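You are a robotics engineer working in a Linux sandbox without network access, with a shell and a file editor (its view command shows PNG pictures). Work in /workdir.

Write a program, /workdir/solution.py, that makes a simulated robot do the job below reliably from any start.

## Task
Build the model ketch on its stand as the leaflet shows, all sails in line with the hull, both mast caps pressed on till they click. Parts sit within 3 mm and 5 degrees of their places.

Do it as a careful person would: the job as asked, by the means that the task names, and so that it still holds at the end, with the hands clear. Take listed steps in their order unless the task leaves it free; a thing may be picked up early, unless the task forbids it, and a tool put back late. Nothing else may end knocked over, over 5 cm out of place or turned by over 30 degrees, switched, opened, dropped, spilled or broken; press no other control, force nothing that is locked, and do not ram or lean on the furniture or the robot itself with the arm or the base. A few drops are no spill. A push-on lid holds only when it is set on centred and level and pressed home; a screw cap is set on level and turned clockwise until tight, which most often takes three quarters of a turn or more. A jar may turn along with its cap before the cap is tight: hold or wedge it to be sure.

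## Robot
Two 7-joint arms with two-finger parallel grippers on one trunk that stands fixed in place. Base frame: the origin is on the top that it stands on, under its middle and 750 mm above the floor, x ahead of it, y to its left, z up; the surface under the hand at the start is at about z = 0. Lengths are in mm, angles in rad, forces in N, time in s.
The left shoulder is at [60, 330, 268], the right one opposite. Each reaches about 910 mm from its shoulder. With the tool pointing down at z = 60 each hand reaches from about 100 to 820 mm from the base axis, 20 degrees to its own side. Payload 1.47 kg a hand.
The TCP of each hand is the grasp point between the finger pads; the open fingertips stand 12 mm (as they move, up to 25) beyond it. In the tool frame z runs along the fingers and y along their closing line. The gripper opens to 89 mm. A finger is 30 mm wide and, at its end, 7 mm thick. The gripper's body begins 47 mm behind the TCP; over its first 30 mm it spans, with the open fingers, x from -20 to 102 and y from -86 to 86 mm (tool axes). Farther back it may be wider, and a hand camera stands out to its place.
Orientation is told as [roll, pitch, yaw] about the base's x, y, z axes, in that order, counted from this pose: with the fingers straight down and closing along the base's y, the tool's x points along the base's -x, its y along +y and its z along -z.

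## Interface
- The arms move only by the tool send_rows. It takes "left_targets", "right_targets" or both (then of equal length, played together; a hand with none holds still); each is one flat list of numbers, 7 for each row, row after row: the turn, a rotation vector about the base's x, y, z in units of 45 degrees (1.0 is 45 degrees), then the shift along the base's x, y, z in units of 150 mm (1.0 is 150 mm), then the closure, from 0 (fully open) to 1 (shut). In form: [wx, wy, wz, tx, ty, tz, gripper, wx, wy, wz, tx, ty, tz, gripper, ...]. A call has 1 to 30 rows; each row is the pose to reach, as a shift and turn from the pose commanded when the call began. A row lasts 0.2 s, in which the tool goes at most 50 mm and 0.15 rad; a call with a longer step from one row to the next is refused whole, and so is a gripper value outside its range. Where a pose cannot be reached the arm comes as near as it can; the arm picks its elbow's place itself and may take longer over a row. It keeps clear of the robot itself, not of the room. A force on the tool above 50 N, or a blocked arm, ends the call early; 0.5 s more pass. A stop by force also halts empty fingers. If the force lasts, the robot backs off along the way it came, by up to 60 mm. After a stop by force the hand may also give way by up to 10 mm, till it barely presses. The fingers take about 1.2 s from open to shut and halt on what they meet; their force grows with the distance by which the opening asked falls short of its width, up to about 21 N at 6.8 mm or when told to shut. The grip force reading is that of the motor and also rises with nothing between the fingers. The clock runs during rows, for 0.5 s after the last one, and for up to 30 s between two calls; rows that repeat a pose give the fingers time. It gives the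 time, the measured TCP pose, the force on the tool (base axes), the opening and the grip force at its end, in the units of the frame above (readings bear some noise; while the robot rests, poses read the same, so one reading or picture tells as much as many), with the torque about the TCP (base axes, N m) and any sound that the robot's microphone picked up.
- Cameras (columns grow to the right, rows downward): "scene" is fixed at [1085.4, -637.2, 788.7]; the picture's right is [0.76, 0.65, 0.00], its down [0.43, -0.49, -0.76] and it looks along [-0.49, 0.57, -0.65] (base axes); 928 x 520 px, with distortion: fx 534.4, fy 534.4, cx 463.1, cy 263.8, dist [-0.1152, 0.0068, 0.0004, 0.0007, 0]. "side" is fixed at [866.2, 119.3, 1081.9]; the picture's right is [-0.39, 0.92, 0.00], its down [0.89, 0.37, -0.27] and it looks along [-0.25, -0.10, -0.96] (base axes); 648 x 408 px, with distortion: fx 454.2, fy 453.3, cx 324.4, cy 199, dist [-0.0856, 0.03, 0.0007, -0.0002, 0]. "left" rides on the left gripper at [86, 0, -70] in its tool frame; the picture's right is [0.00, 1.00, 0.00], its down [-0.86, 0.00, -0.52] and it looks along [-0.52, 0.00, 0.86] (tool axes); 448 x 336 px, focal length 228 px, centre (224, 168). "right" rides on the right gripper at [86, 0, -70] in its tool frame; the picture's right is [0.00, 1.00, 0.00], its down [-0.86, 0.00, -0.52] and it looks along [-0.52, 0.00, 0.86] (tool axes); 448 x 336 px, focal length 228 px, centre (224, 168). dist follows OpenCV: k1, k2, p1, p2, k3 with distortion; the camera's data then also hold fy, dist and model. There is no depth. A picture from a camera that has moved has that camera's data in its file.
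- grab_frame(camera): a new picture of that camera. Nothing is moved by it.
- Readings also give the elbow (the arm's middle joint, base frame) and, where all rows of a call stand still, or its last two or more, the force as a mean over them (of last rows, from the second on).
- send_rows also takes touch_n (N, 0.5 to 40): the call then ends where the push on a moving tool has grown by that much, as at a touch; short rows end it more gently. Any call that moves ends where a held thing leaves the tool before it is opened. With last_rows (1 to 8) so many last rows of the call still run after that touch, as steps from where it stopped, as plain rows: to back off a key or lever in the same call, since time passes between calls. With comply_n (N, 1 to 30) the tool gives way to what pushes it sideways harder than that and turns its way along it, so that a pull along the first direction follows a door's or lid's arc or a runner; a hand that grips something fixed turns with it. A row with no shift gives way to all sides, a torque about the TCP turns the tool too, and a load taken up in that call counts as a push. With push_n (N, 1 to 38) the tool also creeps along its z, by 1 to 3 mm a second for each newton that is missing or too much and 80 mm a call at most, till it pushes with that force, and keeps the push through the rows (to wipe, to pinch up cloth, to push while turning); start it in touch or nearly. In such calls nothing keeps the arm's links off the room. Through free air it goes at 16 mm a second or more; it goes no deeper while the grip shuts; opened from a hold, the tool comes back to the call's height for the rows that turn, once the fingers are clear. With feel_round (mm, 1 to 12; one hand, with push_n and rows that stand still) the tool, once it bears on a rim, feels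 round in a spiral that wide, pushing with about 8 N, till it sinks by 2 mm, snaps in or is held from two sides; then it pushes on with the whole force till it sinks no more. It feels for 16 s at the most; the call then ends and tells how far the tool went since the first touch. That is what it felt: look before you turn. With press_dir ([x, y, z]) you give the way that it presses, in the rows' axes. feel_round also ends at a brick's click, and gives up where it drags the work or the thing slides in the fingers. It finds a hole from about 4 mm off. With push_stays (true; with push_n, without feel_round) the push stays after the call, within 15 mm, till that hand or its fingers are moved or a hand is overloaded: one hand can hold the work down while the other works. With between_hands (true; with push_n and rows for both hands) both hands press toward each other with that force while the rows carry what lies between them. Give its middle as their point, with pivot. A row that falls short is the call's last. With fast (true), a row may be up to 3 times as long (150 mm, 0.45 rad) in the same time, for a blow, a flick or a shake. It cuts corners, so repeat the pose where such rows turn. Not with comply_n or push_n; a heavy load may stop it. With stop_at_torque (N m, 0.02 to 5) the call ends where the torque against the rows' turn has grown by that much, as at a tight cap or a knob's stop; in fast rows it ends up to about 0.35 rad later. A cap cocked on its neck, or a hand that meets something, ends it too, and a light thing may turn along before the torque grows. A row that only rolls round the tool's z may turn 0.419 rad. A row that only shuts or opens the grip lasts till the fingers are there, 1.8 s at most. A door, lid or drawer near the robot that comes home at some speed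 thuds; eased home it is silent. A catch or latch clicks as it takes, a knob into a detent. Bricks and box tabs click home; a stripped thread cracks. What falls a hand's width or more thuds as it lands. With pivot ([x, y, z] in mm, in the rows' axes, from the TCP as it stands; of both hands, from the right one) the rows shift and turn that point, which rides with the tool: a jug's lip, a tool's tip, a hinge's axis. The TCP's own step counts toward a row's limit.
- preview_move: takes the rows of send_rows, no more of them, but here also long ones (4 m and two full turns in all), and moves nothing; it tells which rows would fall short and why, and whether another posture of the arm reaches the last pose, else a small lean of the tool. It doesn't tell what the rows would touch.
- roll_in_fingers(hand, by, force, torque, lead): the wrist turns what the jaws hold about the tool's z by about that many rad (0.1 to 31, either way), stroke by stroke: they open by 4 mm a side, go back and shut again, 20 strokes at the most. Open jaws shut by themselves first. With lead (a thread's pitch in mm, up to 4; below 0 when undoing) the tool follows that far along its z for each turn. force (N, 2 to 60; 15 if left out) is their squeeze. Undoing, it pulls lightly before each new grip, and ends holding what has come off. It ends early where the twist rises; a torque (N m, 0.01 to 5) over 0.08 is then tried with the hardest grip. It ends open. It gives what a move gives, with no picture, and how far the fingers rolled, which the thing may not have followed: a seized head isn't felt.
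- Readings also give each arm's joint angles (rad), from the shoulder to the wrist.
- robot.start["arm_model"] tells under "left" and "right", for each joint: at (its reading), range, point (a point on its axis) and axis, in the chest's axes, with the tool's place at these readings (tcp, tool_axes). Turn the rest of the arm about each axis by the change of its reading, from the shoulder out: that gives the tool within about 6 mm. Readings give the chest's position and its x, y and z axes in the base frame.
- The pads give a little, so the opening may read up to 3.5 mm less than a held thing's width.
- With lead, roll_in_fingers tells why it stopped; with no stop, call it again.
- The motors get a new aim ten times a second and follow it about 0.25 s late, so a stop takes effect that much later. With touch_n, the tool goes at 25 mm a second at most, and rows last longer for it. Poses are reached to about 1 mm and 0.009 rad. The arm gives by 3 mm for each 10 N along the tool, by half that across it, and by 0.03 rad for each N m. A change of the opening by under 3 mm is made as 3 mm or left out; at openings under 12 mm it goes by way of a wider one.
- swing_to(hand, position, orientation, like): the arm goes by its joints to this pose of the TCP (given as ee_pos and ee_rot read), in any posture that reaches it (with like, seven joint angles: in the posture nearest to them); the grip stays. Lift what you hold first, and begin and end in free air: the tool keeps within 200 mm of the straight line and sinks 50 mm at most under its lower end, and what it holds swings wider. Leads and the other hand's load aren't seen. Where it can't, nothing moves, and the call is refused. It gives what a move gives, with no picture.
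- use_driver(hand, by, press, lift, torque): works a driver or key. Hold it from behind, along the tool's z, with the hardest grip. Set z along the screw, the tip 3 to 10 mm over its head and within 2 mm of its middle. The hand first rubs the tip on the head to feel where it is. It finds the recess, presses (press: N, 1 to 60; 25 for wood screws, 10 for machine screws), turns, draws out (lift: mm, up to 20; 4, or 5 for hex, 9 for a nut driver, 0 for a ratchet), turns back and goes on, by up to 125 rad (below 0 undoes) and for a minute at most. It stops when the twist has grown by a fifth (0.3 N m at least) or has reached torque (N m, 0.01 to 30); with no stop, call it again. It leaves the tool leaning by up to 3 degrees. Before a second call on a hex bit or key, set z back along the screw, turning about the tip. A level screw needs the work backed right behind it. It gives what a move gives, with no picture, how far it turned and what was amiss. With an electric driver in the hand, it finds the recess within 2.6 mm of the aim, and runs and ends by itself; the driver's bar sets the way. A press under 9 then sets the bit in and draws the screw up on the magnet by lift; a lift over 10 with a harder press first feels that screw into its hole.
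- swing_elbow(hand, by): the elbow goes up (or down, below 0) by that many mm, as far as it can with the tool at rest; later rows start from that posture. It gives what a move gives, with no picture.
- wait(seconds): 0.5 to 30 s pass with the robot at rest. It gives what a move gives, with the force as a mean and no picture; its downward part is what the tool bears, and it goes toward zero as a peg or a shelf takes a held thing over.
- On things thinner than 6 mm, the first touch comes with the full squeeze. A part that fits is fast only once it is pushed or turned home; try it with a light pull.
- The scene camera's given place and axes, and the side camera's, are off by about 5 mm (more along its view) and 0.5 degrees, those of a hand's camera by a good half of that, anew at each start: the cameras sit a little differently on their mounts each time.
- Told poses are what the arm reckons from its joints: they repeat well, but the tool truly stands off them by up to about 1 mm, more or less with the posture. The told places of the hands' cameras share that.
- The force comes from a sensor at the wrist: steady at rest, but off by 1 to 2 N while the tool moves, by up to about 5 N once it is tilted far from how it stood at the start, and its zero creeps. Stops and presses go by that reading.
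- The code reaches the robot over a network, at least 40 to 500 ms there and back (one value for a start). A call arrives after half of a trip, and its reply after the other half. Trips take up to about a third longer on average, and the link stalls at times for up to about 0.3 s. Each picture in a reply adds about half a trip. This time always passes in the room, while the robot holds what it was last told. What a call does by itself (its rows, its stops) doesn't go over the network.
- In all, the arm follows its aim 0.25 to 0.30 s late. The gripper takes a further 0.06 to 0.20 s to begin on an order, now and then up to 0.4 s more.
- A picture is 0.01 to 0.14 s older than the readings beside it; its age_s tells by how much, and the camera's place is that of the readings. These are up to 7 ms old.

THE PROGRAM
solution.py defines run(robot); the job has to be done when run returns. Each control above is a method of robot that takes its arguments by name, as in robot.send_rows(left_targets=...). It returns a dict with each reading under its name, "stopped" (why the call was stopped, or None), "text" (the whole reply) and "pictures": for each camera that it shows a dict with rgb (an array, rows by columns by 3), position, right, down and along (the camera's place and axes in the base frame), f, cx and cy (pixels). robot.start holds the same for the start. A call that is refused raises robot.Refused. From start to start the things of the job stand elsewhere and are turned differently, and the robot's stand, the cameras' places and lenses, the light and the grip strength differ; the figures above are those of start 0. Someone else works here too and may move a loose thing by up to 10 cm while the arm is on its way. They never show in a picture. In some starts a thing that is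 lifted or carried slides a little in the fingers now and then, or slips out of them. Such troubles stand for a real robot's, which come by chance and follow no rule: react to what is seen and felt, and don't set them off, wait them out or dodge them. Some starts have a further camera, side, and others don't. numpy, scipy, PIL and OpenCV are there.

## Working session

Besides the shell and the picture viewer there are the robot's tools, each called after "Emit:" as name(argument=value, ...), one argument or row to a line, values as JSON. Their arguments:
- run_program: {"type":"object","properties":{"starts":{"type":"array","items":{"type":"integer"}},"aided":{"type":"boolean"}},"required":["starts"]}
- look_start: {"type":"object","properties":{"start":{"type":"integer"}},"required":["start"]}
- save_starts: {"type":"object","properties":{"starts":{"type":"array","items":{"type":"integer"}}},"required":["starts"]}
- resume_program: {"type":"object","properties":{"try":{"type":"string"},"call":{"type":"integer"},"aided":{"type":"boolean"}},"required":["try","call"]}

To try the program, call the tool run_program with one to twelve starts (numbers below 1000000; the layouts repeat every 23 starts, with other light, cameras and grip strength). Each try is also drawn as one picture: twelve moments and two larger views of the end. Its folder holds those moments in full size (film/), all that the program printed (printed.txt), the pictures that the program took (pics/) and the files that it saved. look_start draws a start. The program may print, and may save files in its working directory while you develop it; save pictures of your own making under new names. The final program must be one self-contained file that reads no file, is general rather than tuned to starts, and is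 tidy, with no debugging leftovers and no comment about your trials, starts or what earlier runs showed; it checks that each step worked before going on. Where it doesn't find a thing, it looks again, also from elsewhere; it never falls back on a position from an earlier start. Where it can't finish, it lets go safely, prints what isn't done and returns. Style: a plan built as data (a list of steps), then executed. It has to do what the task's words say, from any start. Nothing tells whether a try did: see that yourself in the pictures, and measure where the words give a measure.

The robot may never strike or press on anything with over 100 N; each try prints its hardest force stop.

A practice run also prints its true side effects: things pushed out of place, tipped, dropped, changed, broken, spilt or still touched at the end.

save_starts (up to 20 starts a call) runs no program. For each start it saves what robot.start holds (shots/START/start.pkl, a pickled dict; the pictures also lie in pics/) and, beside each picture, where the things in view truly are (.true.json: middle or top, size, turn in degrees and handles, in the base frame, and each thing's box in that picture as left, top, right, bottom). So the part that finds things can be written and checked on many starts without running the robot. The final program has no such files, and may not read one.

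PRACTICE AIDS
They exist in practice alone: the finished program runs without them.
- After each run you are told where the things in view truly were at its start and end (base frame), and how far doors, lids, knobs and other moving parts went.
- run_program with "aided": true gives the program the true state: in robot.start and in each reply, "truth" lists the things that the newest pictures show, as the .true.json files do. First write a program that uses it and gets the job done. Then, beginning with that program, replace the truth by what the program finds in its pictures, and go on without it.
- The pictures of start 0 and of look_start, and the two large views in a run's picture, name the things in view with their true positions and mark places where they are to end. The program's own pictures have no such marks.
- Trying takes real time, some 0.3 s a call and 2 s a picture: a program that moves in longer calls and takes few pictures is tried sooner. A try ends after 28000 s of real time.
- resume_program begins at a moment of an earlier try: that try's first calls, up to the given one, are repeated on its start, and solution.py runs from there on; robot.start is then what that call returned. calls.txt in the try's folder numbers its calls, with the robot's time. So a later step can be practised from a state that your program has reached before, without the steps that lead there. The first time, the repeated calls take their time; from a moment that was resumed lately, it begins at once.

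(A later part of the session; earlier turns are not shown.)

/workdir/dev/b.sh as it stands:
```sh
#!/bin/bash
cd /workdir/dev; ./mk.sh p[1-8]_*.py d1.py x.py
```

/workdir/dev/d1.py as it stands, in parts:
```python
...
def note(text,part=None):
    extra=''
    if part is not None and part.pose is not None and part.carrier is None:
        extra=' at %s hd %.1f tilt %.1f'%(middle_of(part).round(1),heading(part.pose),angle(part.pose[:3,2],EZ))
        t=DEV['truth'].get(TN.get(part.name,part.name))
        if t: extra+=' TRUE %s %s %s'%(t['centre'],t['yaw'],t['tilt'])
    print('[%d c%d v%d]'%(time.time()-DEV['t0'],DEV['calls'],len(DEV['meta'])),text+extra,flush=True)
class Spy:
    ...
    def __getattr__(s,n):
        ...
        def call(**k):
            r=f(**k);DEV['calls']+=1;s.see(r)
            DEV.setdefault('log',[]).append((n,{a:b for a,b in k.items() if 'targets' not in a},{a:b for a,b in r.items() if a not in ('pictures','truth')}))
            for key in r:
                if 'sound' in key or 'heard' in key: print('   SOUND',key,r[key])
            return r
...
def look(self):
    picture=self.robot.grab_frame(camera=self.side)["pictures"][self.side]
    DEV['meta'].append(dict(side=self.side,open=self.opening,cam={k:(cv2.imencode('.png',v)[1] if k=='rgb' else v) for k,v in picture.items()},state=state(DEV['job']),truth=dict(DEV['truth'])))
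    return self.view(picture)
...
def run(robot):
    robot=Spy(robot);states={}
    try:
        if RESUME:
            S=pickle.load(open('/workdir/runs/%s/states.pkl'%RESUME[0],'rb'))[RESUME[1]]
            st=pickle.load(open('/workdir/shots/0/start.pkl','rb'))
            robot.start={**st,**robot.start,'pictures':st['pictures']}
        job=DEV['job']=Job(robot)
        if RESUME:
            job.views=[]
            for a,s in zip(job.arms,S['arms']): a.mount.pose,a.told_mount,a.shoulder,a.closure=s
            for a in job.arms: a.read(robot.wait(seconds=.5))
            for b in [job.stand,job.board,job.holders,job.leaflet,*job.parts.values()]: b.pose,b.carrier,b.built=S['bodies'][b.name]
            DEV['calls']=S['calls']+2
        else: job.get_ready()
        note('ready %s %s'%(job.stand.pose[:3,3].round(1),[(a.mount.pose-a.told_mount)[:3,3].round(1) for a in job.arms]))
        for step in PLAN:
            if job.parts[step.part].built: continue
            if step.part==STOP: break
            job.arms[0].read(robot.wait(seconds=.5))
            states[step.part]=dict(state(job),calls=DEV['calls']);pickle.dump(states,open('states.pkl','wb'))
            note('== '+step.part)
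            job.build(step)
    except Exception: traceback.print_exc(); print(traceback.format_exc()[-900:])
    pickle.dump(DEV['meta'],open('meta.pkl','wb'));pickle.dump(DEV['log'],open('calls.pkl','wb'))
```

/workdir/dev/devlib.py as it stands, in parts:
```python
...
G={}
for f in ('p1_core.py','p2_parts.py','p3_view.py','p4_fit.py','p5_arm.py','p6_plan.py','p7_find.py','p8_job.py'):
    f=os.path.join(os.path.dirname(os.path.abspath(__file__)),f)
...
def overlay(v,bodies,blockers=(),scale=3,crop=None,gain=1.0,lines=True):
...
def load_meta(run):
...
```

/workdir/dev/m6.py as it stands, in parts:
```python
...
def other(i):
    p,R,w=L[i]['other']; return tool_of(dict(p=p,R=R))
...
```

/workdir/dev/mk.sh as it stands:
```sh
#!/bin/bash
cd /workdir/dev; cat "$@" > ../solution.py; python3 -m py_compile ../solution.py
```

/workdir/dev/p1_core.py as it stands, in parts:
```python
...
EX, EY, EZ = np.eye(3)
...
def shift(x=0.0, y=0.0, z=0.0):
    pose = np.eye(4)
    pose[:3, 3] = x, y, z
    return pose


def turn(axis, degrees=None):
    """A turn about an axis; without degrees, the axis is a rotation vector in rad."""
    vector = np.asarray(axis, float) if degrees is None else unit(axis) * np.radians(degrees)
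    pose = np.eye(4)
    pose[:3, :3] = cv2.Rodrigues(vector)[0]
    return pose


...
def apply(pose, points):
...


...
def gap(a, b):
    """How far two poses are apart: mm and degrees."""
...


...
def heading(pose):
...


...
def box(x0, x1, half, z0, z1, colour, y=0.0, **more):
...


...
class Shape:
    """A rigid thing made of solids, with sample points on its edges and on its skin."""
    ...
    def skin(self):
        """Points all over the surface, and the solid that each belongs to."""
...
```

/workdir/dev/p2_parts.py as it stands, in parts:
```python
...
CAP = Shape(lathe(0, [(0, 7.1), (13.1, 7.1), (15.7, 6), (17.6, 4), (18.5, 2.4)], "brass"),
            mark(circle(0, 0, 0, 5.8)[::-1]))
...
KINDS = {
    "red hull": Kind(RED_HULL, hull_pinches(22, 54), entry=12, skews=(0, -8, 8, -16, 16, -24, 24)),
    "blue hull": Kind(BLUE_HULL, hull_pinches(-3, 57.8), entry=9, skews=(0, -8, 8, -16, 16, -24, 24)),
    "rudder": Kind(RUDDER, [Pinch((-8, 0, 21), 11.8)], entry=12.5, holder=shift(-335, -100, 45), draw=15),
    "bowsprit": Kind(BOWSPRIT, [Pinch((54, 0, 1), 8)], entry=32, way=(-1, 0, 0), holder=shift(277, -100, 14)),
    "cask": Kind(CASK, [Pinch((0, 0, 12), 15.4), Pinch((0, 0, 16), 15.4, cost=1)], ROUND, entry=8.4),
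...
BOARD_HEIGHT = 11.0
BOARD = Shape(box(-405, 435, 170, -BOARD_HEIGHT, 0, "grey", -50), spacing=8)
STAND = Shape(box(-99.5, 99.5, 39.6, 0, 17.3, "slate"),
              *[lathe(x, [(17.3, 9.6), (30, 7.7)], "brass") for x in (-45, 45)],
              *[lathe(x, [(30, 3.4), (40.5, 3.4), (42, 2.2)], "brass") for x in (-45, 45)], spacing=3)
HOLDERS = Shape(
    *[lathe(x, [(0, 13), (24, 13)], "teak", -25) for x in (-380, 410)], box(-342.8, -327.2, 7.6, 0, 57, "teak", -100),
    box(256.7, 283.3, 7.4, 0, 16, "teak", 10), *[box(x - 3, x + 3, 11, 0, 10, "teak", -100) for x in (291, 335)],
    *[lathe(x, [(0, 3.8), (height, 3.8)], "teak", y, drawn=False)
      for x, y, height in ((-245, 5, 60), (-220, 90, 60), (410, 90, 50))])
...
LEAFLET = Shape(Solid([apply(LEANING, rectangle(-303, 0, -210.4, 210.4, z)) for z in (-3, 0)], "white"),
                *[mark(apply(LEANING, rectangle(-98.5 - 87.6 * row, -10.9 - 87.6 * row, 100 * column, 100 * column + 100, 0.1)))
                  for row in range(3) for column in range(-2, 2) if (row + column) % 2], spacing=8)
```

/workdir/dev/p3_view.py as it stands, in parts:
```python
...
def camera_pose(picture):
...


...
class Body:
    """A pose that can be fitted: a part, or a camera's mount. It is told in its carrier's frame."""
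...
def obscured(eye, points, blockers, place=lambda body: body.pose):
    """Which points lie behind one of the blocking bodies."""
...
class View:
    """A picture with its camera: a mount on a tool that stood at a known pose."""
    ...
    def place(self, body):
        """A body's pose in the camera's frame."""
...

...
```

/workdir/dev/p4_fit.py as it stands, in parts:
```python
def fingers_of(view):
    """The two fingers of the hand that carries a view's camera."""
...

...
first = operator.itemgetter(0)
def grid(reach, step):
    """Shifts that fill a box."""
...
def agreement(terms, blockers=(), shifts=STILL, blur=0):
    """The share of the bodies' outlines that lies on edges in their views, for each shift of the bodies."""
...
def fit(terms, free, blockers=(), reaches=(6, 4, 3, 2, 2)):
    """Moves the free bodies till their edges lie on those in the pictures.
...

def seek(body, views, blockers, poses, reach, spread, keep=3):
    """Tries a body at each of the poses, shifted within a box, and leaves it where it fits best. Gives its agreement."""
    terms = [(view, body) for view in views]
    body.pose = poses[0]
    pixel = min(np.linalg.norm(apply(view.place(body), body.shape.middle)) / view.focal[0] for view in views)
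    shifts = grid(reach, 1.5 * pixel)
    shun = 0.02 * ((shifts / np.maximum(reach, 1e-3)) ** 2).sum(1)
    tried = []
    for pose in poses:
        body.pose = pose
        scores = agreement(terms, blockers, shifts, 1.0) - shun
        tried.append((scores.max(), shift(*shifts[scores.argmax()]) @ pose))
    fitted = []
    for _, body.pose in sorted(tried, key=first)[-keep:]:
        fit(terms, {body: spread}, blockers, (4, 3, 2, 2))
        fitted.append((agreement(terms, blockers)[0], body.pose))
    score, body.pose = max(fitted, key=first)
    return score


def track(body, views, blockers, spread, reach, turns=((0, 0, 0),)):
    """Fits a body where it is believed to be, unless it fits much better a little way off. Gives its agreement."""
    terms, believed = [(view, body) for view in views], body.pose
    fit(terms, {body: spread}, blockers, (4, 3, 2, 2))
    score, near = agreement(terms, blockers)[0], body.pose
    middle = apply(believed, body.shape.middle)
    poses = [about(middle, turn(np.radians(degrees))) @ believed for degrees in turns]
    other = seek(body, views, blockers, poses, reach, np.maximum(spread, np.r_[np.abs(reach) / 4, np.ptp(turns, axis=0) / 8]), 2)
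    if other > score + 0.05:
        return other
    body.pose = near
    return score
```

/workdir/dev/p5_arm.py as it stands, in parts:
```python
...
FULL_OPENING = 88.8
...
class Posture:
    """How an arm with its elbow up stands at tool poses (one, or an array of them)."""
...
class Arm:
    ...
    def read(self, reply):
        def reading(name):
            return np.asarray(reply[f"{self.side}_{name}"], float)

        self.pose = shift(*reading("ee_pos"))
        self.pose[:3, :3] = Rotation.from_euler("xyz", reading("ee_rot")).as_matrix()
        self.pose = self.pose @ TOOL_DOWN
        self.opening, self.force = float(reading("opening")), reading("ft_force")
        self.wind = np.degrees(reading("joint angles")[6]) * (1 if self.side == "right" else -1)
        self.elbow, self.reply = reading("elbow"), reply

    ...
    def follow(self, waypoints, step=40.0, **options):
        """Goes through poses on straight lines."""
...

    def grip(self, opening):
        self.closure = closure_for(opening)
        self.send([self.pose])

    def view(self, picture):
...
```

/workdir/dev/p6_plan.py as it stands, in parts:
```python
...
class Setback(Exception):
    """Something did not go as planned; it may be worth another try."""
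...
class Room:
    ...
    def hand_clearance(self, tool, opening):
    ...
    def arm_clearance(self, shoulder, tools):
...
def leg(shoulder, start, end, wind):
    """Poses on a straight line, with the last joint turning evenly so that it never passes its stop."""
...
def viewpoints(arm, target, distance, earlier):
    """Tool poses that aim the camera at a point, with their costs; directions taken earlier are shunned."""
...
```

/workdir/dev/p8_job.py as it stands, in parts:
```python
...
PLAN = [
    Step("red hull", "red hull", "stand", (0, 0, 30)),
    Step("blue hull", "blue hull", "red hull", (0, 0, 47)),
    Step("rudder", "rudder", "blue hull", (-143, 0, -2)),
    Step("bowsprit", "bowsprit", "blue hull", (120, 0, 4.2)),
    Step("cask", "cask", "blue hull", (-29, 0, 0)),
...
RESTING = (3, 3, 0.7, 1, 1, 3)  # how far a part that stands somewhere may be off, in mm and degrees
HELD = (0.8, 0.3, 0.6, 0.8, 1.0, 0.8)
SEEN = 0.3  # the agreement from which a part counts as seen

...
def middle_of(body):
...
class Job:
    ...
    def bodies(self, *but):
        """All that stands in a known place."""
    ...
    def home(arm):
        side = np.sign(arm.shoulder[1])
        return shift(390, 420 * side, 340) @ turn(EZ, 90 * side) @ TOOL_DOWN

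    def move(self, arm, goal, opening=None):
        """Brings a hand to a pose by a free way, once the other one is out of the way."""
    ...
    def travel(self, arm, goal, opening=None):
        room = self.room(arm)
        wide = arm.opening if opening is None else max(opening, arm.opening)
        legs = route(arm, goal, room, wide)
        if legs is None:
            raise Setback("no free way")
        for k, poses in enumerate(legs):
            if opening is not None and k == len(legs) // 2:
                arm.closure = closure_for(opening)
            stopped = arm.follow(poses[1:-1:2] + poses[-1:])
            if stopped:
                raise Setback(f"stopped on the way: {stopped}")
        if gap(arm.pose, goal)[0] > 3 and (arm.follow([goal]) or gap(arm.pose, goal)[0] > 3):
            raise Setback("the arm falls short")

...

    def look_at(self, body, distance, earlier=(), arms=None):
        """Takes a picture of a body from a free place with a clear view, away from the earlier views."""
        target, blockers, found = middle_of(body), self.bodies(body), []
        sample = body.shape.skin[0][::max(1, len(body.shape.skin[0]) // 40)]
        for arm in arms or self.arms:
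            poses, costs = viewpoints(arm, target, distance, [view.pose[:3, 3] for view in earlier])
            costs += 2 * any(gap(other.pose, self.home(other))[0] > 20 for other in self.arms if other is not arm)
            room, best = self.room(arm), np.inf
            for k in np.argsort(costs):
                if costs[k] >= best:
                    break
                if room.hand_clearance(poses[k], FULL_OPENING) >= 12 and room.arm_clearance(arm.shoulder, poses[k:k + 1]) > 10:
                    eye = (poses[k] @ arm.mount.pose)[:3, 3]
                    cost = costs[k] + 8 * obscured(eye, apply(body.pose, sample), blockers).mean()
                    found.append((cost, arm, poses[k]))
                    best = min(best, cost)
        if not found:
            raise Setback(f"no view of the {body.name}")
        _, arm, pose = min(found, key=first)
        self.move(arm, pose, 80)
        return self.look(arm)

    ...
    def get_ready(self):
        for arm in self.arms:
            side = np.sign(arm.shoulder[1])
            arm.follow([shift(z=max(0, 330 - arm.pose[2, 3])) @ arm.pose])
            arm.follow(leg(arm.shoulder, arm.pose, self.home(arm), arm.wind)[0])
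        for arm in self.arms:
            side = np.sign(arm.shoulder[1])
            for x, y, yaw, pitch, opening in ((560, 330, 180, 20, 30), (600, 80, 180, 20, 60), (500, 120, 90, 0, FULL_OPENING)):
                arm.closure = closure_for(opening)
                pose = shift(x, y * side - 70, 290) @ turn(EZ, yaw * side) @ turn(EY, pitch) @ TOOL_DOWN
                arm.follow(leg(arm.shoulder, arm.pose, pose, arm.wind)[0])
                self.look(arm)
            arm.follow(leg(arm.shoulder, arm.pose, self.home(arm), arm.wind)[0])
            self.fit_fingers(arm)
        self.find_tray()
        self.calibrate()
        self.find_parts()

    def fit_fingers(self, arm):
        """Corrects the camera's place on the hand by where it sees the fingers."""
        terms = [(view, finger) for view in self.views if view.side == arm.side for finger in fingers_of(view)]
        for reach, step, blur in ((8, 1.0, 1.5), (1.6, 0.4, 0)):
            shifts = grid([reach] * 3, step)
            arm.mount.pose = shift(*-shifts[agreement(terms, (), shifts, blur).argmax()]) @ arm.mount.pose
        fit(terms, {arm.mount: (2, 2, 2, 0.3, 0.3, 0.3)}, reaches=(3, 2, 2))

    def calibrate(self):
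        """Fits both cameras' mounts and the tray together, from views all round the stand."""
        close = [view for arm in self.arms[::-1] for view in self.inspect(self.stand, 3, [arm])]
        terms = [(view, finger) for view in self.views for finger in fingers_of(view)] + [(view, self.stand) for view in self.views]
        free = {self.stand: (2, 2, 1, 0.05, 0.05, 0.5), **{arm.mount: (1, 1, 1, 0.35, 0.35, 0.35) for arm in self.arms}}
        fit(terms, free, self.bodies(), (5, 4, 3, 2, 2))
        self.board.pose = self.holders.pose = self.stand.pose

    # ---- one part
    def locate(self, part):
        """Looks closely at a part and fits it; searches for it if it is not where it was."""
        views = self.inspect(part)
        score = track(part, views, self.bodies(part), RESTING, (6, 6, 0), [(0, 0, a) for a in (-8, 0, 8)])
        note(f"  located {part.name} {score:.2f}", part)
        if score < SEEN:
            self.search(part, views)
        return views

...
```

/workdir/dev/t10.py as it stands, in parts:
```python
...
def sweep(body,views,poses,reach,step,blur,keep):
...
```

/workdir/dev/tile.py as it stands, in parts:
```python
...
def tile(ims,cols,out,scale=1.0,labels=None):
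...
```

```bash
cd /workdir/dev; python - <<'E'
s=open('p2_parts.py').read()
s=s.replace('HOLDERS = Shape(','TRAY = Shape(*BOARD.solids, *STAND.solids, spacing=6)\nHOLDERS = Shape(')
open('p2_parts.py','w').write(s)

s=open('p4_fit.py').read()
a=s.index('def seek(');b=s.index('def track(')
s=s[:a]+'''def sweep(body, views, blockers, poses, reach, coarseness=1.0):
    """Tries a body at each of the poses, shifted within a box. Gives the best agreement and pose for each, best first."""
    body.pose = poses[0]
    pixel = min(np.linalg.norm(apply(view.place(body), body.shape.middle)) / view.focal[0] for view in views)
    shifts = grid(reach, 1.5 * pixel * coarseness)
    shun = 0.02 * ((shifts / np.maximum(reach, 1e-3)) ** 2).sum(1)
    tried = []
    for body.pose in poses:
        scores = agreement([(view, body) for view in views], blockers, shifts, coarseness) - shun
        tried.append((scores.max(), shift(*shifts[scores.argmax()]) @ body.pose))
    return sorted(tried, key=first, reverse=True)


def seek(body, views, blockers, poses, reach, spread, keep=3, coarseness=1.0):
    """Leaves a body where it fits best, near one of the poses. Gives its agreement."""
    terms, fitted = [(view, body) for view in views], []
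    for _, body.pose in sweep(body, views, blockers, poses, reach, coarseness)[:keep]:
        fit(terms, {body: spread}, blockers, (4, 3, 2, 2))
        fitted.append((agreement(terms, blockers)[0], body.pose))
    score, body.pose = max(fitted, key=first)
    return score


'''+s[b:]
open('p4_fit.py','w').write(s)

s=open('p5_arm.py').read()
s=s.replace('''        self.wind = np.degrees(reading("joint angles")[6]) * (1 if self.side == "right" else -1)
''','''        self.joints = reading("joint angles")
        self.wind = np.degrees(self.joints[6]) * (1 if self.side == "right" else -1)
''')
s=s.replace('''    def grip(self, opening):''','''    def travel(self, poses):
        """Plays a long way in pieces, and keeps the elbow up between them, since it tends to drift."""
        for start in range(0, len(poses), 8):
            sag = Posture(self.shoulder, self.pose).elbow[2] - self.elbow[2]
            if sag > 6:
                self.read(self.robot.swing_elbow(hand=self.side, by=sag + 20))
            stopped = self.follow(poses[start:start + 8])
            if stopped:
                return stopped
        return None

    def grip(self, opening):''')
open('p5_arm.py','w').write(s)

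s=open('p8_job.py').read()
s=s.replace("stopped = arm.follow(poses[1:-1:2] + poses[-1:])","stopped = arm.travel(poses[1:-1:2] + poses[-1:])")
a=s.index('    def look_at(');b=s.index('    def fit_fingers(')
s=s[:a]+'''    def look_at(self, body, distance, earlier=(), arms=None, opening=80):
        """Takes a picture of a body from a free place with a clear view, away from the earlier views."""
        target, blockers, found = middle_of(body), self.bodies(body), []
        sample = body.shape.skin[0][::max(1, len(body.shape.skin[0]) // 40)]
        for arm in arms or self.arms:
            poses, costs = viewpoints(arm, target, distance, [view.pose[:3, 3] for view in earlier])
            costs += any(gap(other.pose, self.home(other))[0] > 20 for other in self.arms if other is not arm)
            costs += np.linalg.norm(target - arm.shoulder) / 100
            room, best = self.room(arm), np.inf
            for k in np.argsort(costs):
                if costs[k] >= best:
                    break
                if room.hand_clearance(poses[k], FULL_OPENING) >= 12 and room.arm_clearance(arm.shoulder, poses[k:k + 1]) > 10:
                    eye = (poses[k] @ arm.mount.pose)[:3, 3]
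                    cost = costs[k] + 8 * obscured(eye, apply(body.pose, sample), blockers).mean()
                    found.append((cost, arm, poses[k]))
                    best = min(best, cost)
        if not found:
            raise Setback(f"no view of the {body.name}")
        _, arm, pose = min(found, key=first)
        self.move(arm, pose, opening)
        return self.look(arm)

    def inspect(self, body, count=2, arms=None):
        views = []
        for _ in range(count):
            views.append(self.look_at(body, 135 + 0.8 * body.shape.radius, views, arms))
        return views

    def overview(self, camera="scene"):
        picture = self.robot.grab_frame(camera=camera)["pictures"][camera]
        return View(picture, Body(camera_pose(picture)))

    # ---- getting ready

    def get_ready(self):
        for arm in self.arms:
            arm.follow([shift(z=max(0, HOME_HEIGHT - arm.pose[2, 3])) @ arm.pose])
            arm.travel(leg(arm.shoulder, arm.pose, self.home(arm), arm.wind)[0][::-2][::-1])
        overview = self.overview()
        self.set_tray(find_tray(overview))
        self.leaflet.pose = find_leaflet([overview], self.board.pose)
        self.survey()
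        for arm in self.arms:
            self.fit_fingers(arm)
        tray = Body(self.board.pose, TRAY)
        track(tray, self.views, (), (5, 5, 1, 0.1, 0.1, 1), (25, 25, 0), [(0, 0, a) for a in (-1, 0, 1)])
        self.set_tray(tray.pose)
        self.calibrate()
        fit([(overview, tray)], {overview.mount: (8, 8, 8, 0.7, 0.7, 0.7)}, (), (10, 8, 6, 4, 3, 2))
        self.leaflet.pose = find_leaflet([overview], self.board.pose)
        self.find_parts()

    def set_tray(self, pose):
        """Takes the tray to lie flat on the table at a pose, with the parts that come in holders in them."""
        pose = shift(*pose[:2, 3], BOARD_HEIGHT) @ turn(EZ, heading(pose))
        self.stand.pose = self.board.pose = self.holders.pose = pose
        for part in self.parts.values():
            if part.kind.holder is not None:
                part.pose = pose @ part.kind.holder

    def survey(self):
        """Looks down on the tray and round it. The fingers stand differently each time, for the cameras' calibration."""
        views = []
        for (x, y), opening in zip(SURVEY, itertools.cycle((30, 55, FULL_OPENING, 70))):
            spot = Body(self.board.pose @ shift(x, y), CAP, "tray")
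            views.append(self.look_at(spot, 330, opening=opening))
        return views

'''+s[b:]
s=s.replace("return shift(390, 420 * side, 340)","return shift(390, 420 * side, HOME_HEIGHT)")
s=s.replace('SEEN = 0.3','HOME_HEIGHT = 340.0\nSURVEY = ((-330, 40), (-350, -150), (-120, -170), (-100, 20), (130, 20), (130, -170), (370, -150), (350, 40))\nSEEN = 0.3')
s=s.replace('''        close = [view for arm in self.arms[::-1] for view in self.inspect(self.stand, 3, [arm])]
''','''        for arm in self.arms:
            self.inspect(self.stand, 3, [arm])
''').replace("self.stand: (2, 2, 1, 0.05, 0.05, 0.5)","self.stand: (2, 2, 0.2, 0.05, 0.05, 0.5)").replace("        self.board.pose = self.holders.pose = self.stand.pose\n","        self.set_tray(self.stand.pose)\n")
open('p8_job.py','w').write(s)

open('p7_find.py','w').write('''

# ---------------------------------------------------------------- finding things

def find_tray(view):
    tray = Body(None, TRAY)
    seeds = [shift(x, y, BOARD_HEIGHT) @ turn(EZ, a)
             for x in range(400, 701, 100) for y in range(-250, 251, 100) for a in range(70, 111, 2)]
    best = [pose for _, pose in sweep(tray, [view], (), seeds, (50, 50, 0), 1.7)[:4]]
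    score = seek(tray, [view], (), best, (8, 8, 0), (5, 5, 0.5, 0.2, 0.2, 1), 4)
    note(f"tray {score:.2f} {tray.pose[:3, 3].round(1)}")
    return tray.pose


def find_leaflet(views, tray):
    leaflet = Body(None, LEAFLET)
    seeds = [tray @ shift(x, y, -BOARD_HEIGHT) @ turn(EZ, a)
             for x in (-100, 0, 100) for y in (150, 250) for a in range(-114, -65, 2)]
    best = [pose for _, pose in sweep(leaflet, views, (), seeds, (50, 50, 0), 1.4)[:4]]
    score = seek(leaflet, views, (), best, (8, 8, 0), (5, 5, 0.5, 0.2, 0.2, 1), 4)
    note(f"leaflet {score:.2f} {leaflet.pose[:3, 3].round(1)}")
    return leaflet.pose
''')
s=open('d1.py').read()
s=s.replace("Job.find_tray=dev_tray;","").replace("except Exception: traceback.print_exc(); print(traceback.format_exc()[-900:])","except Exception: print(traceback.format_exc()[-700:])")
s=s.replace("DEV['calls']=S['calls']+2","DEV['calls']=S['calls']+2")
s=s.replace("            for key in r:","            if n=='swing_elbow': print('   elbow',k,np.round(r[k['hand']+'_joint angles'],2))\n            for key in r:")
open('d1.py','w').write(s)
s=open('p8_job.py').read()
s=s.replace("score = track(part, views, self.bodies(part), RESTING, (6, 6, 0), [(0, 0, a) for a in (-8, 0, 8)])","score = track(part, views, self.bodies(part), RESTING, (6, 6, 0), [(0, 0, a) for a in range(-32, 33, 4)])")
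open('p8_job.py','w').write(s)
E
echo "RESUME=None;STOP='main cap'" > x.py; ./b.sh
```

```text
(no output)
```

Emit:
run_program(
  starts=[20],
  aided=true,
)

```text
start 20: the program ran to its end; ended at 82 s after 57 calls; force stops 0; side effects: none; picture: runs/014_start20/film.png
truly, at the start (base frame, mm): red lower hull middle [675.0, -280.0, 28.0], turned 90.0 degrees; blue upper hull middle [706.0, 261.0, 34.0], turned 97.0 degrees; rudder middle [600.0, -402.0, 49.0], turned 90.0 degrees; bowsprit middle [600.0, 259.0, 25.0], turned -88.0 degrees; deck cabin middle [584.0, -279.0, 25.0], turned -152.0 degrees; lifebuoy middle [689.0, -22.0, 15.0], turned -144.0 degrees; water cask middle [552.0, -219.0, 21.0], turned -170.0 degrees; dinghy middle [710.0, -74.0, 19.0], turned 11.0 degrees; fore hatch middle [555.0, 132.0, 18.0], turned -103.0 degrees; long mast middle [525.0, 345.0, 109.0], turned 90.0 degrees; short mast middle [525.0, -445.0, 71.0], turned 90.0 degrees; large sail middle [410.0, -346.0, 75.0], turned 90.0 degrees; topsail middle [410.0, 306.0, 42.0], turned 90.0 degrees; small sail middle [495.0, -349.0, 63.0], turned 90.0 degrees; foresail middle [490.0, 238.0, 84.0], turned 90.0 degrees; mast cap middle [734.0, 19.0, 8.0], turned 56.0 degrees
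truly, at the end (base frame, mm): red lower hull middle [675.0, -280.0, 28.0], turned 90.0 degrees; blue upper hull middle [706.0, 261.0, 34.0], turned 97.0 degrees; rudder middle [600.0, -402.0, 49.0], turned 90.0 degrees; bowsprit middle [600.0, 259.0, 25.0], turned -88.0 degrees; deck cabin middle [584.0, -279.0, 25.0], turned -152.0 degrees; lifebuoy middle [689.0, -22.0, 15.0], turned -144.0 degrees; water cask middle [552.0, -219.0, 21.0], turned -170.0 degrees; dinghy middle [710.0, -74.0, 19.0], turned 11.0 degrees; fore hatch middle [555.0, 132.0, 18.0], turned -103.0 degrees; long mast middle [525.0, 345.0, 109.0], turned 90.0 degrees; short mast middle [525.0, -445.0, 71.0], turned 90.0 degrees; large sail middle [410.0, -346.0, 75.0], turned 90.0 degrees; topsail middle [410.0, 306.0, 42.0], turned 90.0 degrees; small sail middle [495.0, -349.0, 63.0], turned 90.0 degrees; foresail middle [490.0, 238.0, 84.0], turned 90.0 degrees; mast cap middle [734.0, 19.0, 8.0], turned 56.0 degrees
   elbow {'hand': 'left', 'by': np.float64(29.114055060417627)} [ 0.9  -0.53 -0.3   2.19 -0.15  1.46 -2.5 ]
   elbow {'hand': 'left', 'by': np.float64(28.053478763710814)} [ 0.42 -0.58 -0.29  2.22 -0.16  1.48 -1.98]
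[6 c9 v0] tray 0.46 [508.8 -62.6  10.5]
[7 c9 v0] leaflet 0.50 [ 336.6 -145.2    0.7]
   elbow {'hand': 'right', 'by': np.float64(26.66823229321915)} [ 0.23 -0.5  -0.38  2.15 -0.18  1.46 -1.66]
   elbow {'hand': 'left', 'by': np.float64(28.925811151592143)} [ 1.    0.54 -0.39  1.57  0.23  1.07  1.06]
   elbow {'hand': 'left', 'by': np.float64(46.46340690133184)} [ 0.45 -0.46 -0.38  2.26 -0.12  1.31 -0.82]
   elbow {'hand': 'right', 'by': np.float64(33.3240662348727)} [ 0.18 -0.5  -0.34  2.16 -0.16  1.46 -1.67]
[41 c57 v14] leaflet 0.52 [ 325.5 -138.7    1.4]
Traceback (most recent call last):
  File "solution.py", line 1402, in run
    else: job.get_ready()
          ~~~~~~~~~~~~~^^
  File "solution.py", line 1181, in get_ready
    self.find_parts()
    ^^^^^^^^^^^^^^^
AttributeError: 'Job' object has no attribute 'find_parts'
```

```bash
cd /workdir/dev; echo "Job.find_parts=dev_parts;Job.search=dev_search" >> d1.py; sed -i "s/print('   elbow',k,np.round/print('   elbow',k['hand'],int(k['by']),np.round/" d1.py; ./b.sh
```

```text
(no output)
```

Emit:
run_program(
  starts=[20],
  aided=true,
)

```text
start 20: the program ran to its end; ended at 279 s after 207 calls; force stops 0; side effects: none; picture: runs/015_start20/film.png
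truly, at the start (base frame, mm): red lower hull middle [675.0, -280.0, 28.0], turned 90.0 degrees; blue upper hull middle [706.0, 261.0, 34.0], turned 97.0 degrees; rudder middle [600.0, -402.0, 49.0], turned 90.0 degrees; bowsprit middle [600.0, 259.0, 25.0], turned -88.0 degrees; deck cabin middle [584.0, -279.0, 25.0], turned -152.0 degrees; lifebuoy middle [689.0, -22.0, 15.0], turned -144.0 degrees; water cask middle [552.0, -219.0, 21.0], turned -170.0 degrees; dinghy middle [710.0, -74.0, 19.0], turned 11.0 degrees; fore hatch middle [555.0, 132.0, 18.0], turned -103.0 degrees; long mast middle [525.0, 345.0, 109.0], turned 90.0 degrees; short mast middle [525.0, -445.0, 71.0], turned 90.0 degrees; large sail middle [410.0, -346.0, 75.0], turned 90.0 degrees; topsail middle [410.0, 306.0, 42.0], turned 90.0 degrees; small sail middle [495.0, -349.0, 63.0], turned 90.0 degrees; foresail middle [490.0, 238.0, 84.0], turned 90.0 degrees; mast cap middle [734.0, 19.0, 8.0], turned 56.0 degrees
truly, at the end (base frame, mm): red lower hull middle [497.0, -60.0, 58.0], turned 90.0 degrees; blue upper hull middle [497.0, -60.0, 88.0], turned 90.0 degrees; rudder middle [499.0, -273.0, 40.0], turned -85.0 degrees; bowsprit middle [599.0, 258.0, 25.0], turned -25.0 degrees; deck cabin middle [579.0, -281.0, 25.0], turned -152.0 degrees; lifebuoy middle [686.0, -24.0, 15.0], turned -145.0 degrees; water cask middle [547.0, -220.0, 21.0], turned -171.0 degrees; dinghy middle [707.0, -76.0, 19.0], turned 10.0 degrees; fore hatch middle [553.0, 131.0, 18.0], turned -103.0 degrees; long mast middle [525.0, 344.0, 109.0], turned 90.0 degrees; short mast middle [520.0, -446.0, 71.0], turned 89.0 degrees; large sail middle [404.0, -347.0, 75.0], turned 89.0 degrees; topsail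 middle [409.0, 306.0, 41.0], turned 90.0 degrees; small sail middle [490.0, -350.0, 62.0], turned 88.0 degrees; foresail middle [489.0, 238.0, 84.0], turned 90.0 degrees; mast cap middle [734.0, 19.0, 8.0], turned 56.0 degrees
  48.2] hd 90.0 tilt 1.9 TRUE [600.0, -402.0, 49.0] 90.0 3
[124 c159 v36]   gripped 14.3 force [ 2.4 -0.3  0.2]
[126 c161 v37]   held 0.62 opening 12.1 moved [-0.4  0.6  7.3] [-1.   2.2  0.2] force [ 0.  -0.2  0.1]
[129 c165 v38]   held 0.56 opening 12.1 moved [ 0.4  0.2 -0. ] [-0.   0.5 -0.5] force [ 0.2 -0.1  0. ]
[129 c165 v38]   seat 0.16 moved [ 0.7 -0.4 -0.2] [ 0.1  0.  -0.2]
[131 c168 v38]   in: short 3.4 push [0.2 0.2 2.2] torque [0.04, 0.02, -0.01] off [-0.1 -1.3 -0. ] True 
[132 c169 v38]   in: short 2.9 push [ 0.3 -0.6  2.3] torque [0.01, 0.0, -0.01] off [ 0.6 -1.  -0. ] True 
[133 c170 v38]   in: short 2.7 push [ 0.8 -1.   2.3] torque [0.0, -0.03, -0.01] off [ 0.2 -0.9 -0. ] True 
[135 c171 v38]   in: short 2.5 push [ 0.3 -0.9  2.1] torque [0.0, 0.0, -0.01] off [ 0.7 -0.9 -0. ] True 
[136 c172 v38]   in: short 2.7 push [ 0.5 -0.5  1.9] torque [-0.01, -0.03, -0.01] off [ 0.5 -0.8 -0. ] True 
[137 c173 v38]   in: short 2.8 push [ 0.3 -0.7  2.6] torque [0.0, 0.02, -0.01] off [ 0.6 -0.9 -0. ] True 
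[138 c174 v39]   held 0.59 opening 12.1 moved [ 0.1 -0.1 -0. ] [ 0.2  0.2 -0.3] force [ 0.3 -1.2  2.6]
[138 c174 v39]   seat 0.09 moved [0.4 0.1 0.1] [-0.1 -0.   0.1]
[142 c181 v41]   placed 0.07 error [2.2 1.5] rel [0.3 0.2 2.2] at [ 499.6 -210.7   81. ] hd 90.4 tilt 1.2 TRUE [499.0, -273.0, 40.0] -85.0 101
[143 c182 v41] == bowsprit
   elbow right 30 [ 0.43 -0.4  -0.43  2.36 -0.06  1.08  0.22]
   elbow right 32 [ 0.28 -0.47 -0.36  2.27 -0.1   1.28 -0.76]
   elbow left 26 [ 0.18 -0.5  -0.34  2.16 -0.16  1.46 -1.68]
   elbow left 26 [ 0.39  0.56 -0.39  1.69  0.38  1.1  -0.98]
[152 c197 v43]   located bowsprit 0.66 at [599.5 257.4  26.1] hd 89.5 tilt 0.7 TRUE [599.0, 258.0, 25.0] -25.0 90
[153 c197 v43]   plan left cost 3.1 tilt 15 grasp [49.9  0.  16.2] z [ 0.26  0.   -0.97] x [-0.97  0.   -0.26] open 26
   elbow left 31 [ 0.39  0.71 -0.38  1.43  0.26  1.32 -0.04]
[156 c201 v44]   hover 0.63 at [599.8 257.2  26.1] hd 89.2 tilt 0.6 TRUE [599.0, 258.0, 25.0] -25.0 90
[157 c204 v45]   around at [599.5 257.5  25.9] hd 89.0 tilt 0.6 TRUE [599.0, 258.0, 25.0] -25.0 90
[159 c205 v45]   gripped 23.9 force [ 2.3 -0.4  0.7]
Traceback (most recent call last):
  File "solution.py", line 1410, in run
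    job.build(step)
    ~~~~~~~~~^^^^^^
  File "solution.py", line 1329, in build
    self.take(part, transfer, views)
    ~~~~~~~~~^^^^^^^^^^^^^^^^^^^^^^^
  File "solution.py", line 1262, in take
    raise Setback("the grip missed")
<run_path>.Setback: the grip missed
```

```bash
cd /workdir; grep -v elbow runs/015_start20/printed.txt | head -52 | cut -c1-170
```

```text
[7 c9 v0] tray 0.46 [508.8 -62.6  10.5]
[7 c9 v0] leaflet 0.50 [ 336.6 -145.2    0.7]
[47 c58 v14] leaflet 0.51 [ 325.4 -138.5    1.2]
[47 c58 v14] ready [499.6 -65.1  11. ] [array([-2. ,  1.5, -3.4]), array([ 0.9,  2.1, -1.8])]
[47 c59 v14] == red hull
[51 c64 v16]   located red hull 0.86 at [ 674.5 -279.3   27.1] hd 90.1 tilt 1.0 TRUE [675.0, -280.0, 28.0] 90.0 0
[52 c64 v16]   plan right cost 0.0 tilt 1 grasp [ 0.   0.  27.9] z [ 0.  0. -1.] x [-1.  0.  0.] open 72
[54 c66 v17]   hover 0.88 at [ 674.2 -278.8   27.5] hd 90.0 tilt 0.9 TRUE [675.0, -280.0, 28.0] 90.0 0
[55 c69 v18]   around at [ 674.  -279.    27.4] hd 90.0 tilt 0.2 TRUE [675.0, -280.0, 28.0] 90.0 0
[57 c70 v18]   gripped 53.6 force [ 0.4 -0.2  0.2]
[58 c72 v19]   held 0.84 opening 53.6 moved [-0.1  0.2  0.4] [-0.1  0.2 -0.3] force [ 0.1 -0.2 -1.1]
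[61 c76 v20]   held 0.83 opening 53.6 moved [ 0. -0. -0.] [-0.2  0.1  0.1] force [-0.1 -0.2 -0.9]
[61 c76 v20]   seat 0.63 moved [-0.3  0.   0.3] [-0.1  0.   0. ]
[63 c79 v20]   in: short -1.4 push [-0.1  0.2 -0.1] torque [0.02, 0.01, 0.0] off [ 0.5 -0.5  0. ] False 
[63 c80 v21]   held 0.83 opening 53.6 moved [ 0.1  0.  -0.2] [ 0.   0.2 -0. ] force [ 0.1 -0.1 -1.1]
[63 c80 v21]   seat 0.77 moved [-0.2  0.1 -0.4] [ 0.1  0.  -0. ]
[68 c86 v23]   placed 0.83 error [1.4 0.4] rel [-1.3 -0.1 -0.2] at [499.4 -59.4  58.3] hd 89.8 tilt 0.3 TRUE [500.0, -59.0, 58.0] 90.0 0
[68 c87 v23] == blue hull
[80 c104 v25]   located blue hull 0.50 at [706.8 260.2  35.7] hd 97.0 tilt 0.7 TRUE [706.0, 261.0, 34.0] 97.0 0
[80 c104 v25]   plan left cost 0.0 tilt 1 grasp [0.  0.  2.2] z [ 0.  0. -1.] x [-1.  0.  0.] open 75.8
[84 c109 v26]   hover 0.55 at [706.6 259.2  37.7] hd 97.1 tilt 0.8 TRUE [706.0, 261.0, 34.0] 97.0 0
[86 c112 v27]   around at [706.5 259.1  38.1] hd 97.1 tilt 0.6 TRUE [706.0, 261.0, 34.0] 97.0 0
[87 c113 v27]   gripped 57.7 force [0.1 0.4 0.4]
[89 c115 v28]   held 0.72 opening 57.7 moved [-0.1  0.1  0.6] [ 0.3 -0.7  0.1] force [-0.1 -0.1 -1.8]
[93 c120 v29]   held 0.71 opening 57.7 moved [0.  0.1 0.1] [ 0.3  0.1 -0.1] force [ 0.3  0.  -1.9]
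[93 c120 v29]   seat 0.00 moved [0. 0. 0.] [0. 0. 0.]
[96 c123 v29]   in: short 1.8 push [ 0.8 -1.2  0. ] torque [-0.06, -0.02, 0.0] off [ 0.1 -0.1  0. ] True 
[97 c124 v29]   in: short 1.9 push [ 0.5 -0.8 -0.2] torque [0.01, 0.01, 0.0] off [ 0.2 -0.1  0. ] True 
[98 c125 v29]   in: short 2.0 push [ 0.4 -0.4 -0.3] torque [0.03, 0.01, 0.01] off [ 0.5 -0.1  0. ] True 
[99 c126 v29]   in: short 1.9 push [ 0.2 -0.4 -0.2] torque [0.01, -0.01, 0.01] off [ 0.4 -0.1  0. ] True 
[100 c127 v29]   in: short 1.9 push [ 0.3 -0.3 -0.3] torque [0.01, 0.0, 0.01] off [ 0.3 -0.1  0. ] True 
[102 c128 v29]   in: short 1.9 push [ 0.5 -0.4 -0.1] torque [-0.04, 0.02, 0.0] off [ 0.1 -0.1  0. ] True 
[102 c129 v30]   held 0.71 opening 57.7 moved [ 0. -0. -0.] [ 0.1 -0.   0. ] force [ 0.2 -0.1 -1.4]
[102 c129 v30]   seat 0.00 moved [0. 0. 0.] [0. 0. 0.]
[108 c137 v32]   placed 0.51 error [1.1 0.3] rel [-0.5 -0.8  0.5] at [500.1 -61.6  90. ] hd 89.7 tilt 0.1 TRUE [500.0, -59.0, 88.0] 90.0 0
[108 c138 v32] == rudder
[120 c153 v34]   located rudder 0.56 at [ 599.  -401.6   47.8] hd 90.4 tilt 1.8 TRUE [600.0, -402.0, 49.0] 90.0 3
[120 c153 v34]   plan right cost 0.0 tilt 2 grasp [-8.   0.  33.9] z [ 0.  0. -1.] x [-1.  0.  0.] open 29.8
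[121 c155 v35]   hover 0.64 at [ 599.  -402.    47.8] hd 90.0 tilt 1.8 TRUE [600.0, -402.0, 49.0] 90.0 3
[122 c158 v36]   around at [ 599.1 -402.    48.2] hd 90.0 tilt 1.9 TRUE [600.0, -402.0, 49.0] 90.0 3
[124 c159 v36]   gripped 14.3 force [ 2.4 -0.3  0.2]
[126 c161 v37]   held 0.62 opening 12.1 moved [-0.4  0.6  7.3] [-1.   2.2  0.2] force [ 0.  -0.2  0.1]
[129 c165 v38]   held 0.56 opening 12.1 moved [ 0.4  0.2 -0. ] [-0.   0.5 -0.5] force [ 0.2 -0.1  0. ]
[129 c165 v38]   seat 0.16 moved [ 0.7 -0.4 -0.2] [ 0.1  0.  -0.2]
[131 c168 v38]   in: short 3.4 push [0.2 0.2 2.2] torque [0.04, 0.02, -0.01] off [-0.1 -1.3 -0. ] True 
[132 c169 v38]   in: short 2.9 push [ 0.3 -0.6  2.3] torque [0.01, 0.0, -0.01] off [ 0.6 -1.  -0. ] True 
[133 c170 v38]   in: short 2.7 push [ 0.8 -1.   2.3] torque [0.0, -0.03, -0.01] off [ 0.2 -0.9 -0. ] True 
[135 c171 v38]   in: short 2.5 push [ 0.3 -0.9  2.1] torque [0.0, 0.0, -0.01] off [ 0.7 -0.9 -0. ] True 
[136 c172 v38]   in: short 2.7 push [ 0.5 -0.5  1.9] torque [-0.01, -0.03, -0.01] off [ 0.5 -0.8 -0. ] True 
[137 c173 v38]   in: short 2.8 push [ 0.3 -0.7  2.6] torque [0.0, 0.02, -0.01] off [ 0.6 -0.9 -0. ] True 
[138 c174 v39]   held 0.59 opening 12.1 moved [ 0.1 -0.1 -0. ] [ 0.2  0.2 -0.3] force [ 0.3 -1.2  2.6]
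[138 c174 v39]   seat 0.09 moved [0.4 0.1 0.1] [-0.1 -0.   0.1]
```

```bash
cd /workdir/dev; cat > show.py <<'E'
"show.py RUN 'v1,v2' 'names' [scale w h lines]"
from devlib import *
SH={'stand':STAND,'board':BOARD,'holders':HOLDERS,'leaflet':LEAFLET,**{s.part:KINDS[s.kind].shape for s in PLAN}}
def bodies_at(L,k):
    return {n:Body(p,SH[n],n,c) for n,(p,c,*_) in L[k]['state']['bodies'].items() if p is not None}
if __name__=='__main__':
    L,V=load_meta(sys.argv[1]);ks=eval('['+sys.argv[2]+']');names=sys.argv[3].split(',')
    a=[float(x) for x in sys.argv[4:]]+[None]*5;sc=a[0] or 3;w=int(a[1] or 150);h=int(a[2] or 130);mode=a[3] if a[3] is not None else 2
    ims=[];lab=[]
    for k in ks:
        k,j=k if isinstance(k,tuple) else (k,k)
        B=bodies_at(L,j);bs=[B[n] for n in names if n in B and B[n].carrier in (None,V[k].side)]
        for lines in {2:(False,True),1:(True,),0:(False,)}[mode]:
            ims.append(overlay(V[k],bs,fingers_of(V[k]),sc,(w,h),1.25,lines));lab.append(k)
    tile(ims,int(a[4] or max(1,1800//(w*sc))),'/workdir/v/a.png',1,lab)
E
python - <<'E'
from devlib import *
L,V=load_meta('015');last=None
for k,e in enumerate(L):
    t=[e['truth'].get(n,{}).get('centre') for n in ('short mast','deck cabin','red lower hull','rudder')]
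    if t!=last: print(k,t)
    last=t
E
python show.py 015 '35,36,37,38,39,40' 'rudder,blue hull' 3 150 130
```

```text
0 [[525.0, -445.0, 71.0], [584.0, -279.0, 25.0], [675.0, -280.0, 28.0], [600.0, -402.0, 49.0]]
18 [[525.0, -445.0, 71.0], [584.0, -279.0, 25.0], [674.0, -279.0, 47.0], [600.0, -402.0, 49.0]]
19 [[525.0, -445.0, 71.0], [584.0, -279.0, 25.0], [501.0, -60.0, 82.0], [600.0, -402.0, 49.0]]
20 [[525.0, -445.0, 71.0], [584.0, -279.0, 25.0], [500.0, -60.0, 58.0], [600.0, -402.0, 49.0]]
21 [[525.0, -445.0, 71.0], [584.0, -279.0, 25.0], [500.0, -59.0, 58.0], [600.0, -402.0, 49.0]]
36 [[520.0, -446.0, 71.0], [579.0, -281.0, 25.0], [497.0, -60.0, 58.0], [599.0, -404.0, 78.0]]
37 [[520.0, -446.0, 71.0], [579.0, -281.0, 25.0], [497.0, -60.0, 58.0], [500.0, -213.0, 106.0]]
38 [[520.0, -446.0, 71.0], [579.0, -281.0, 25.0], [498.0, -62.0, 63.0], [501.0, -214.0, 83.0]]
39 [[520.0, -446.0, 71.0], [579.0, -281.0, 25.0], [497.0, -60.0, 58.0], [499.0, -273.0, 40.0]]
```

View /workdir/v/a.png

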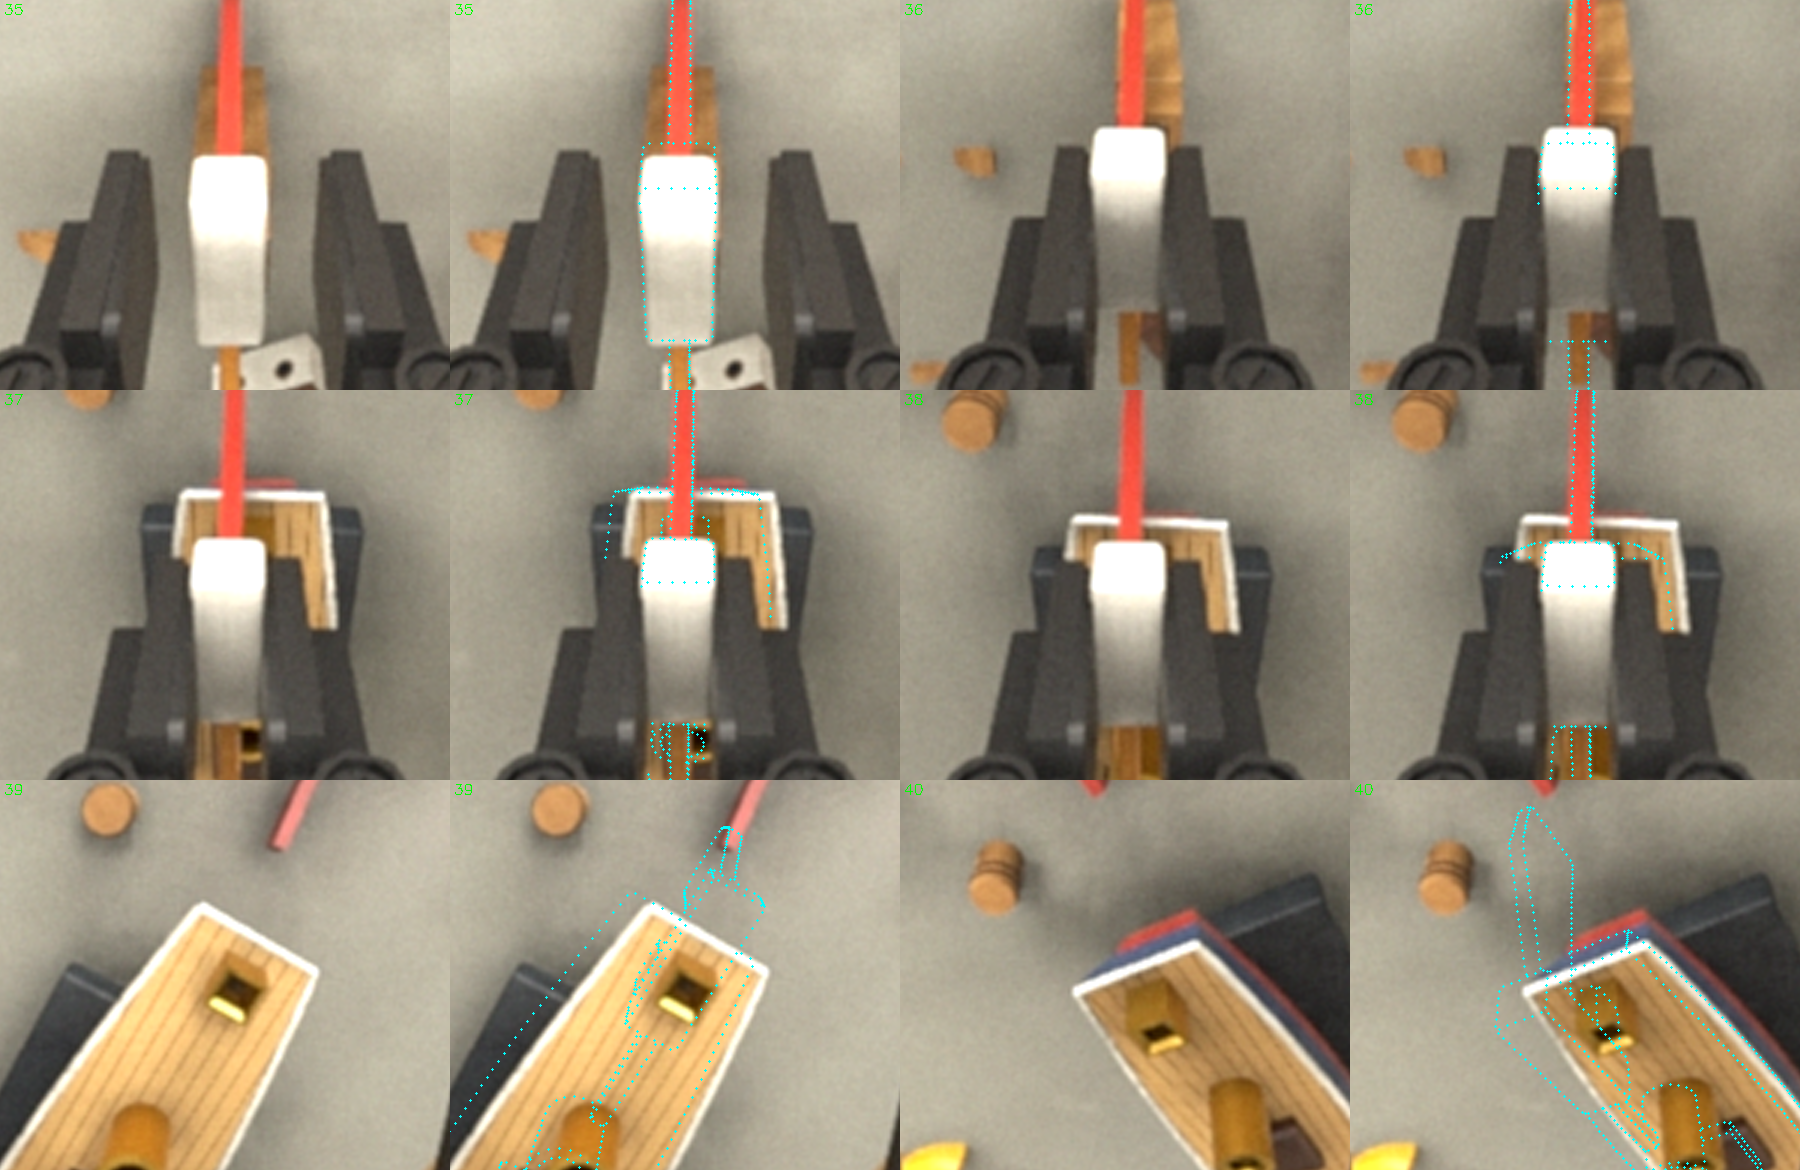

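```bash
cd /workdir/dev; python show.py 015 '(24,25),(30,32),(31,32)' 'blue hull' 2 440 330 2 2
```

```text
(no output)
```

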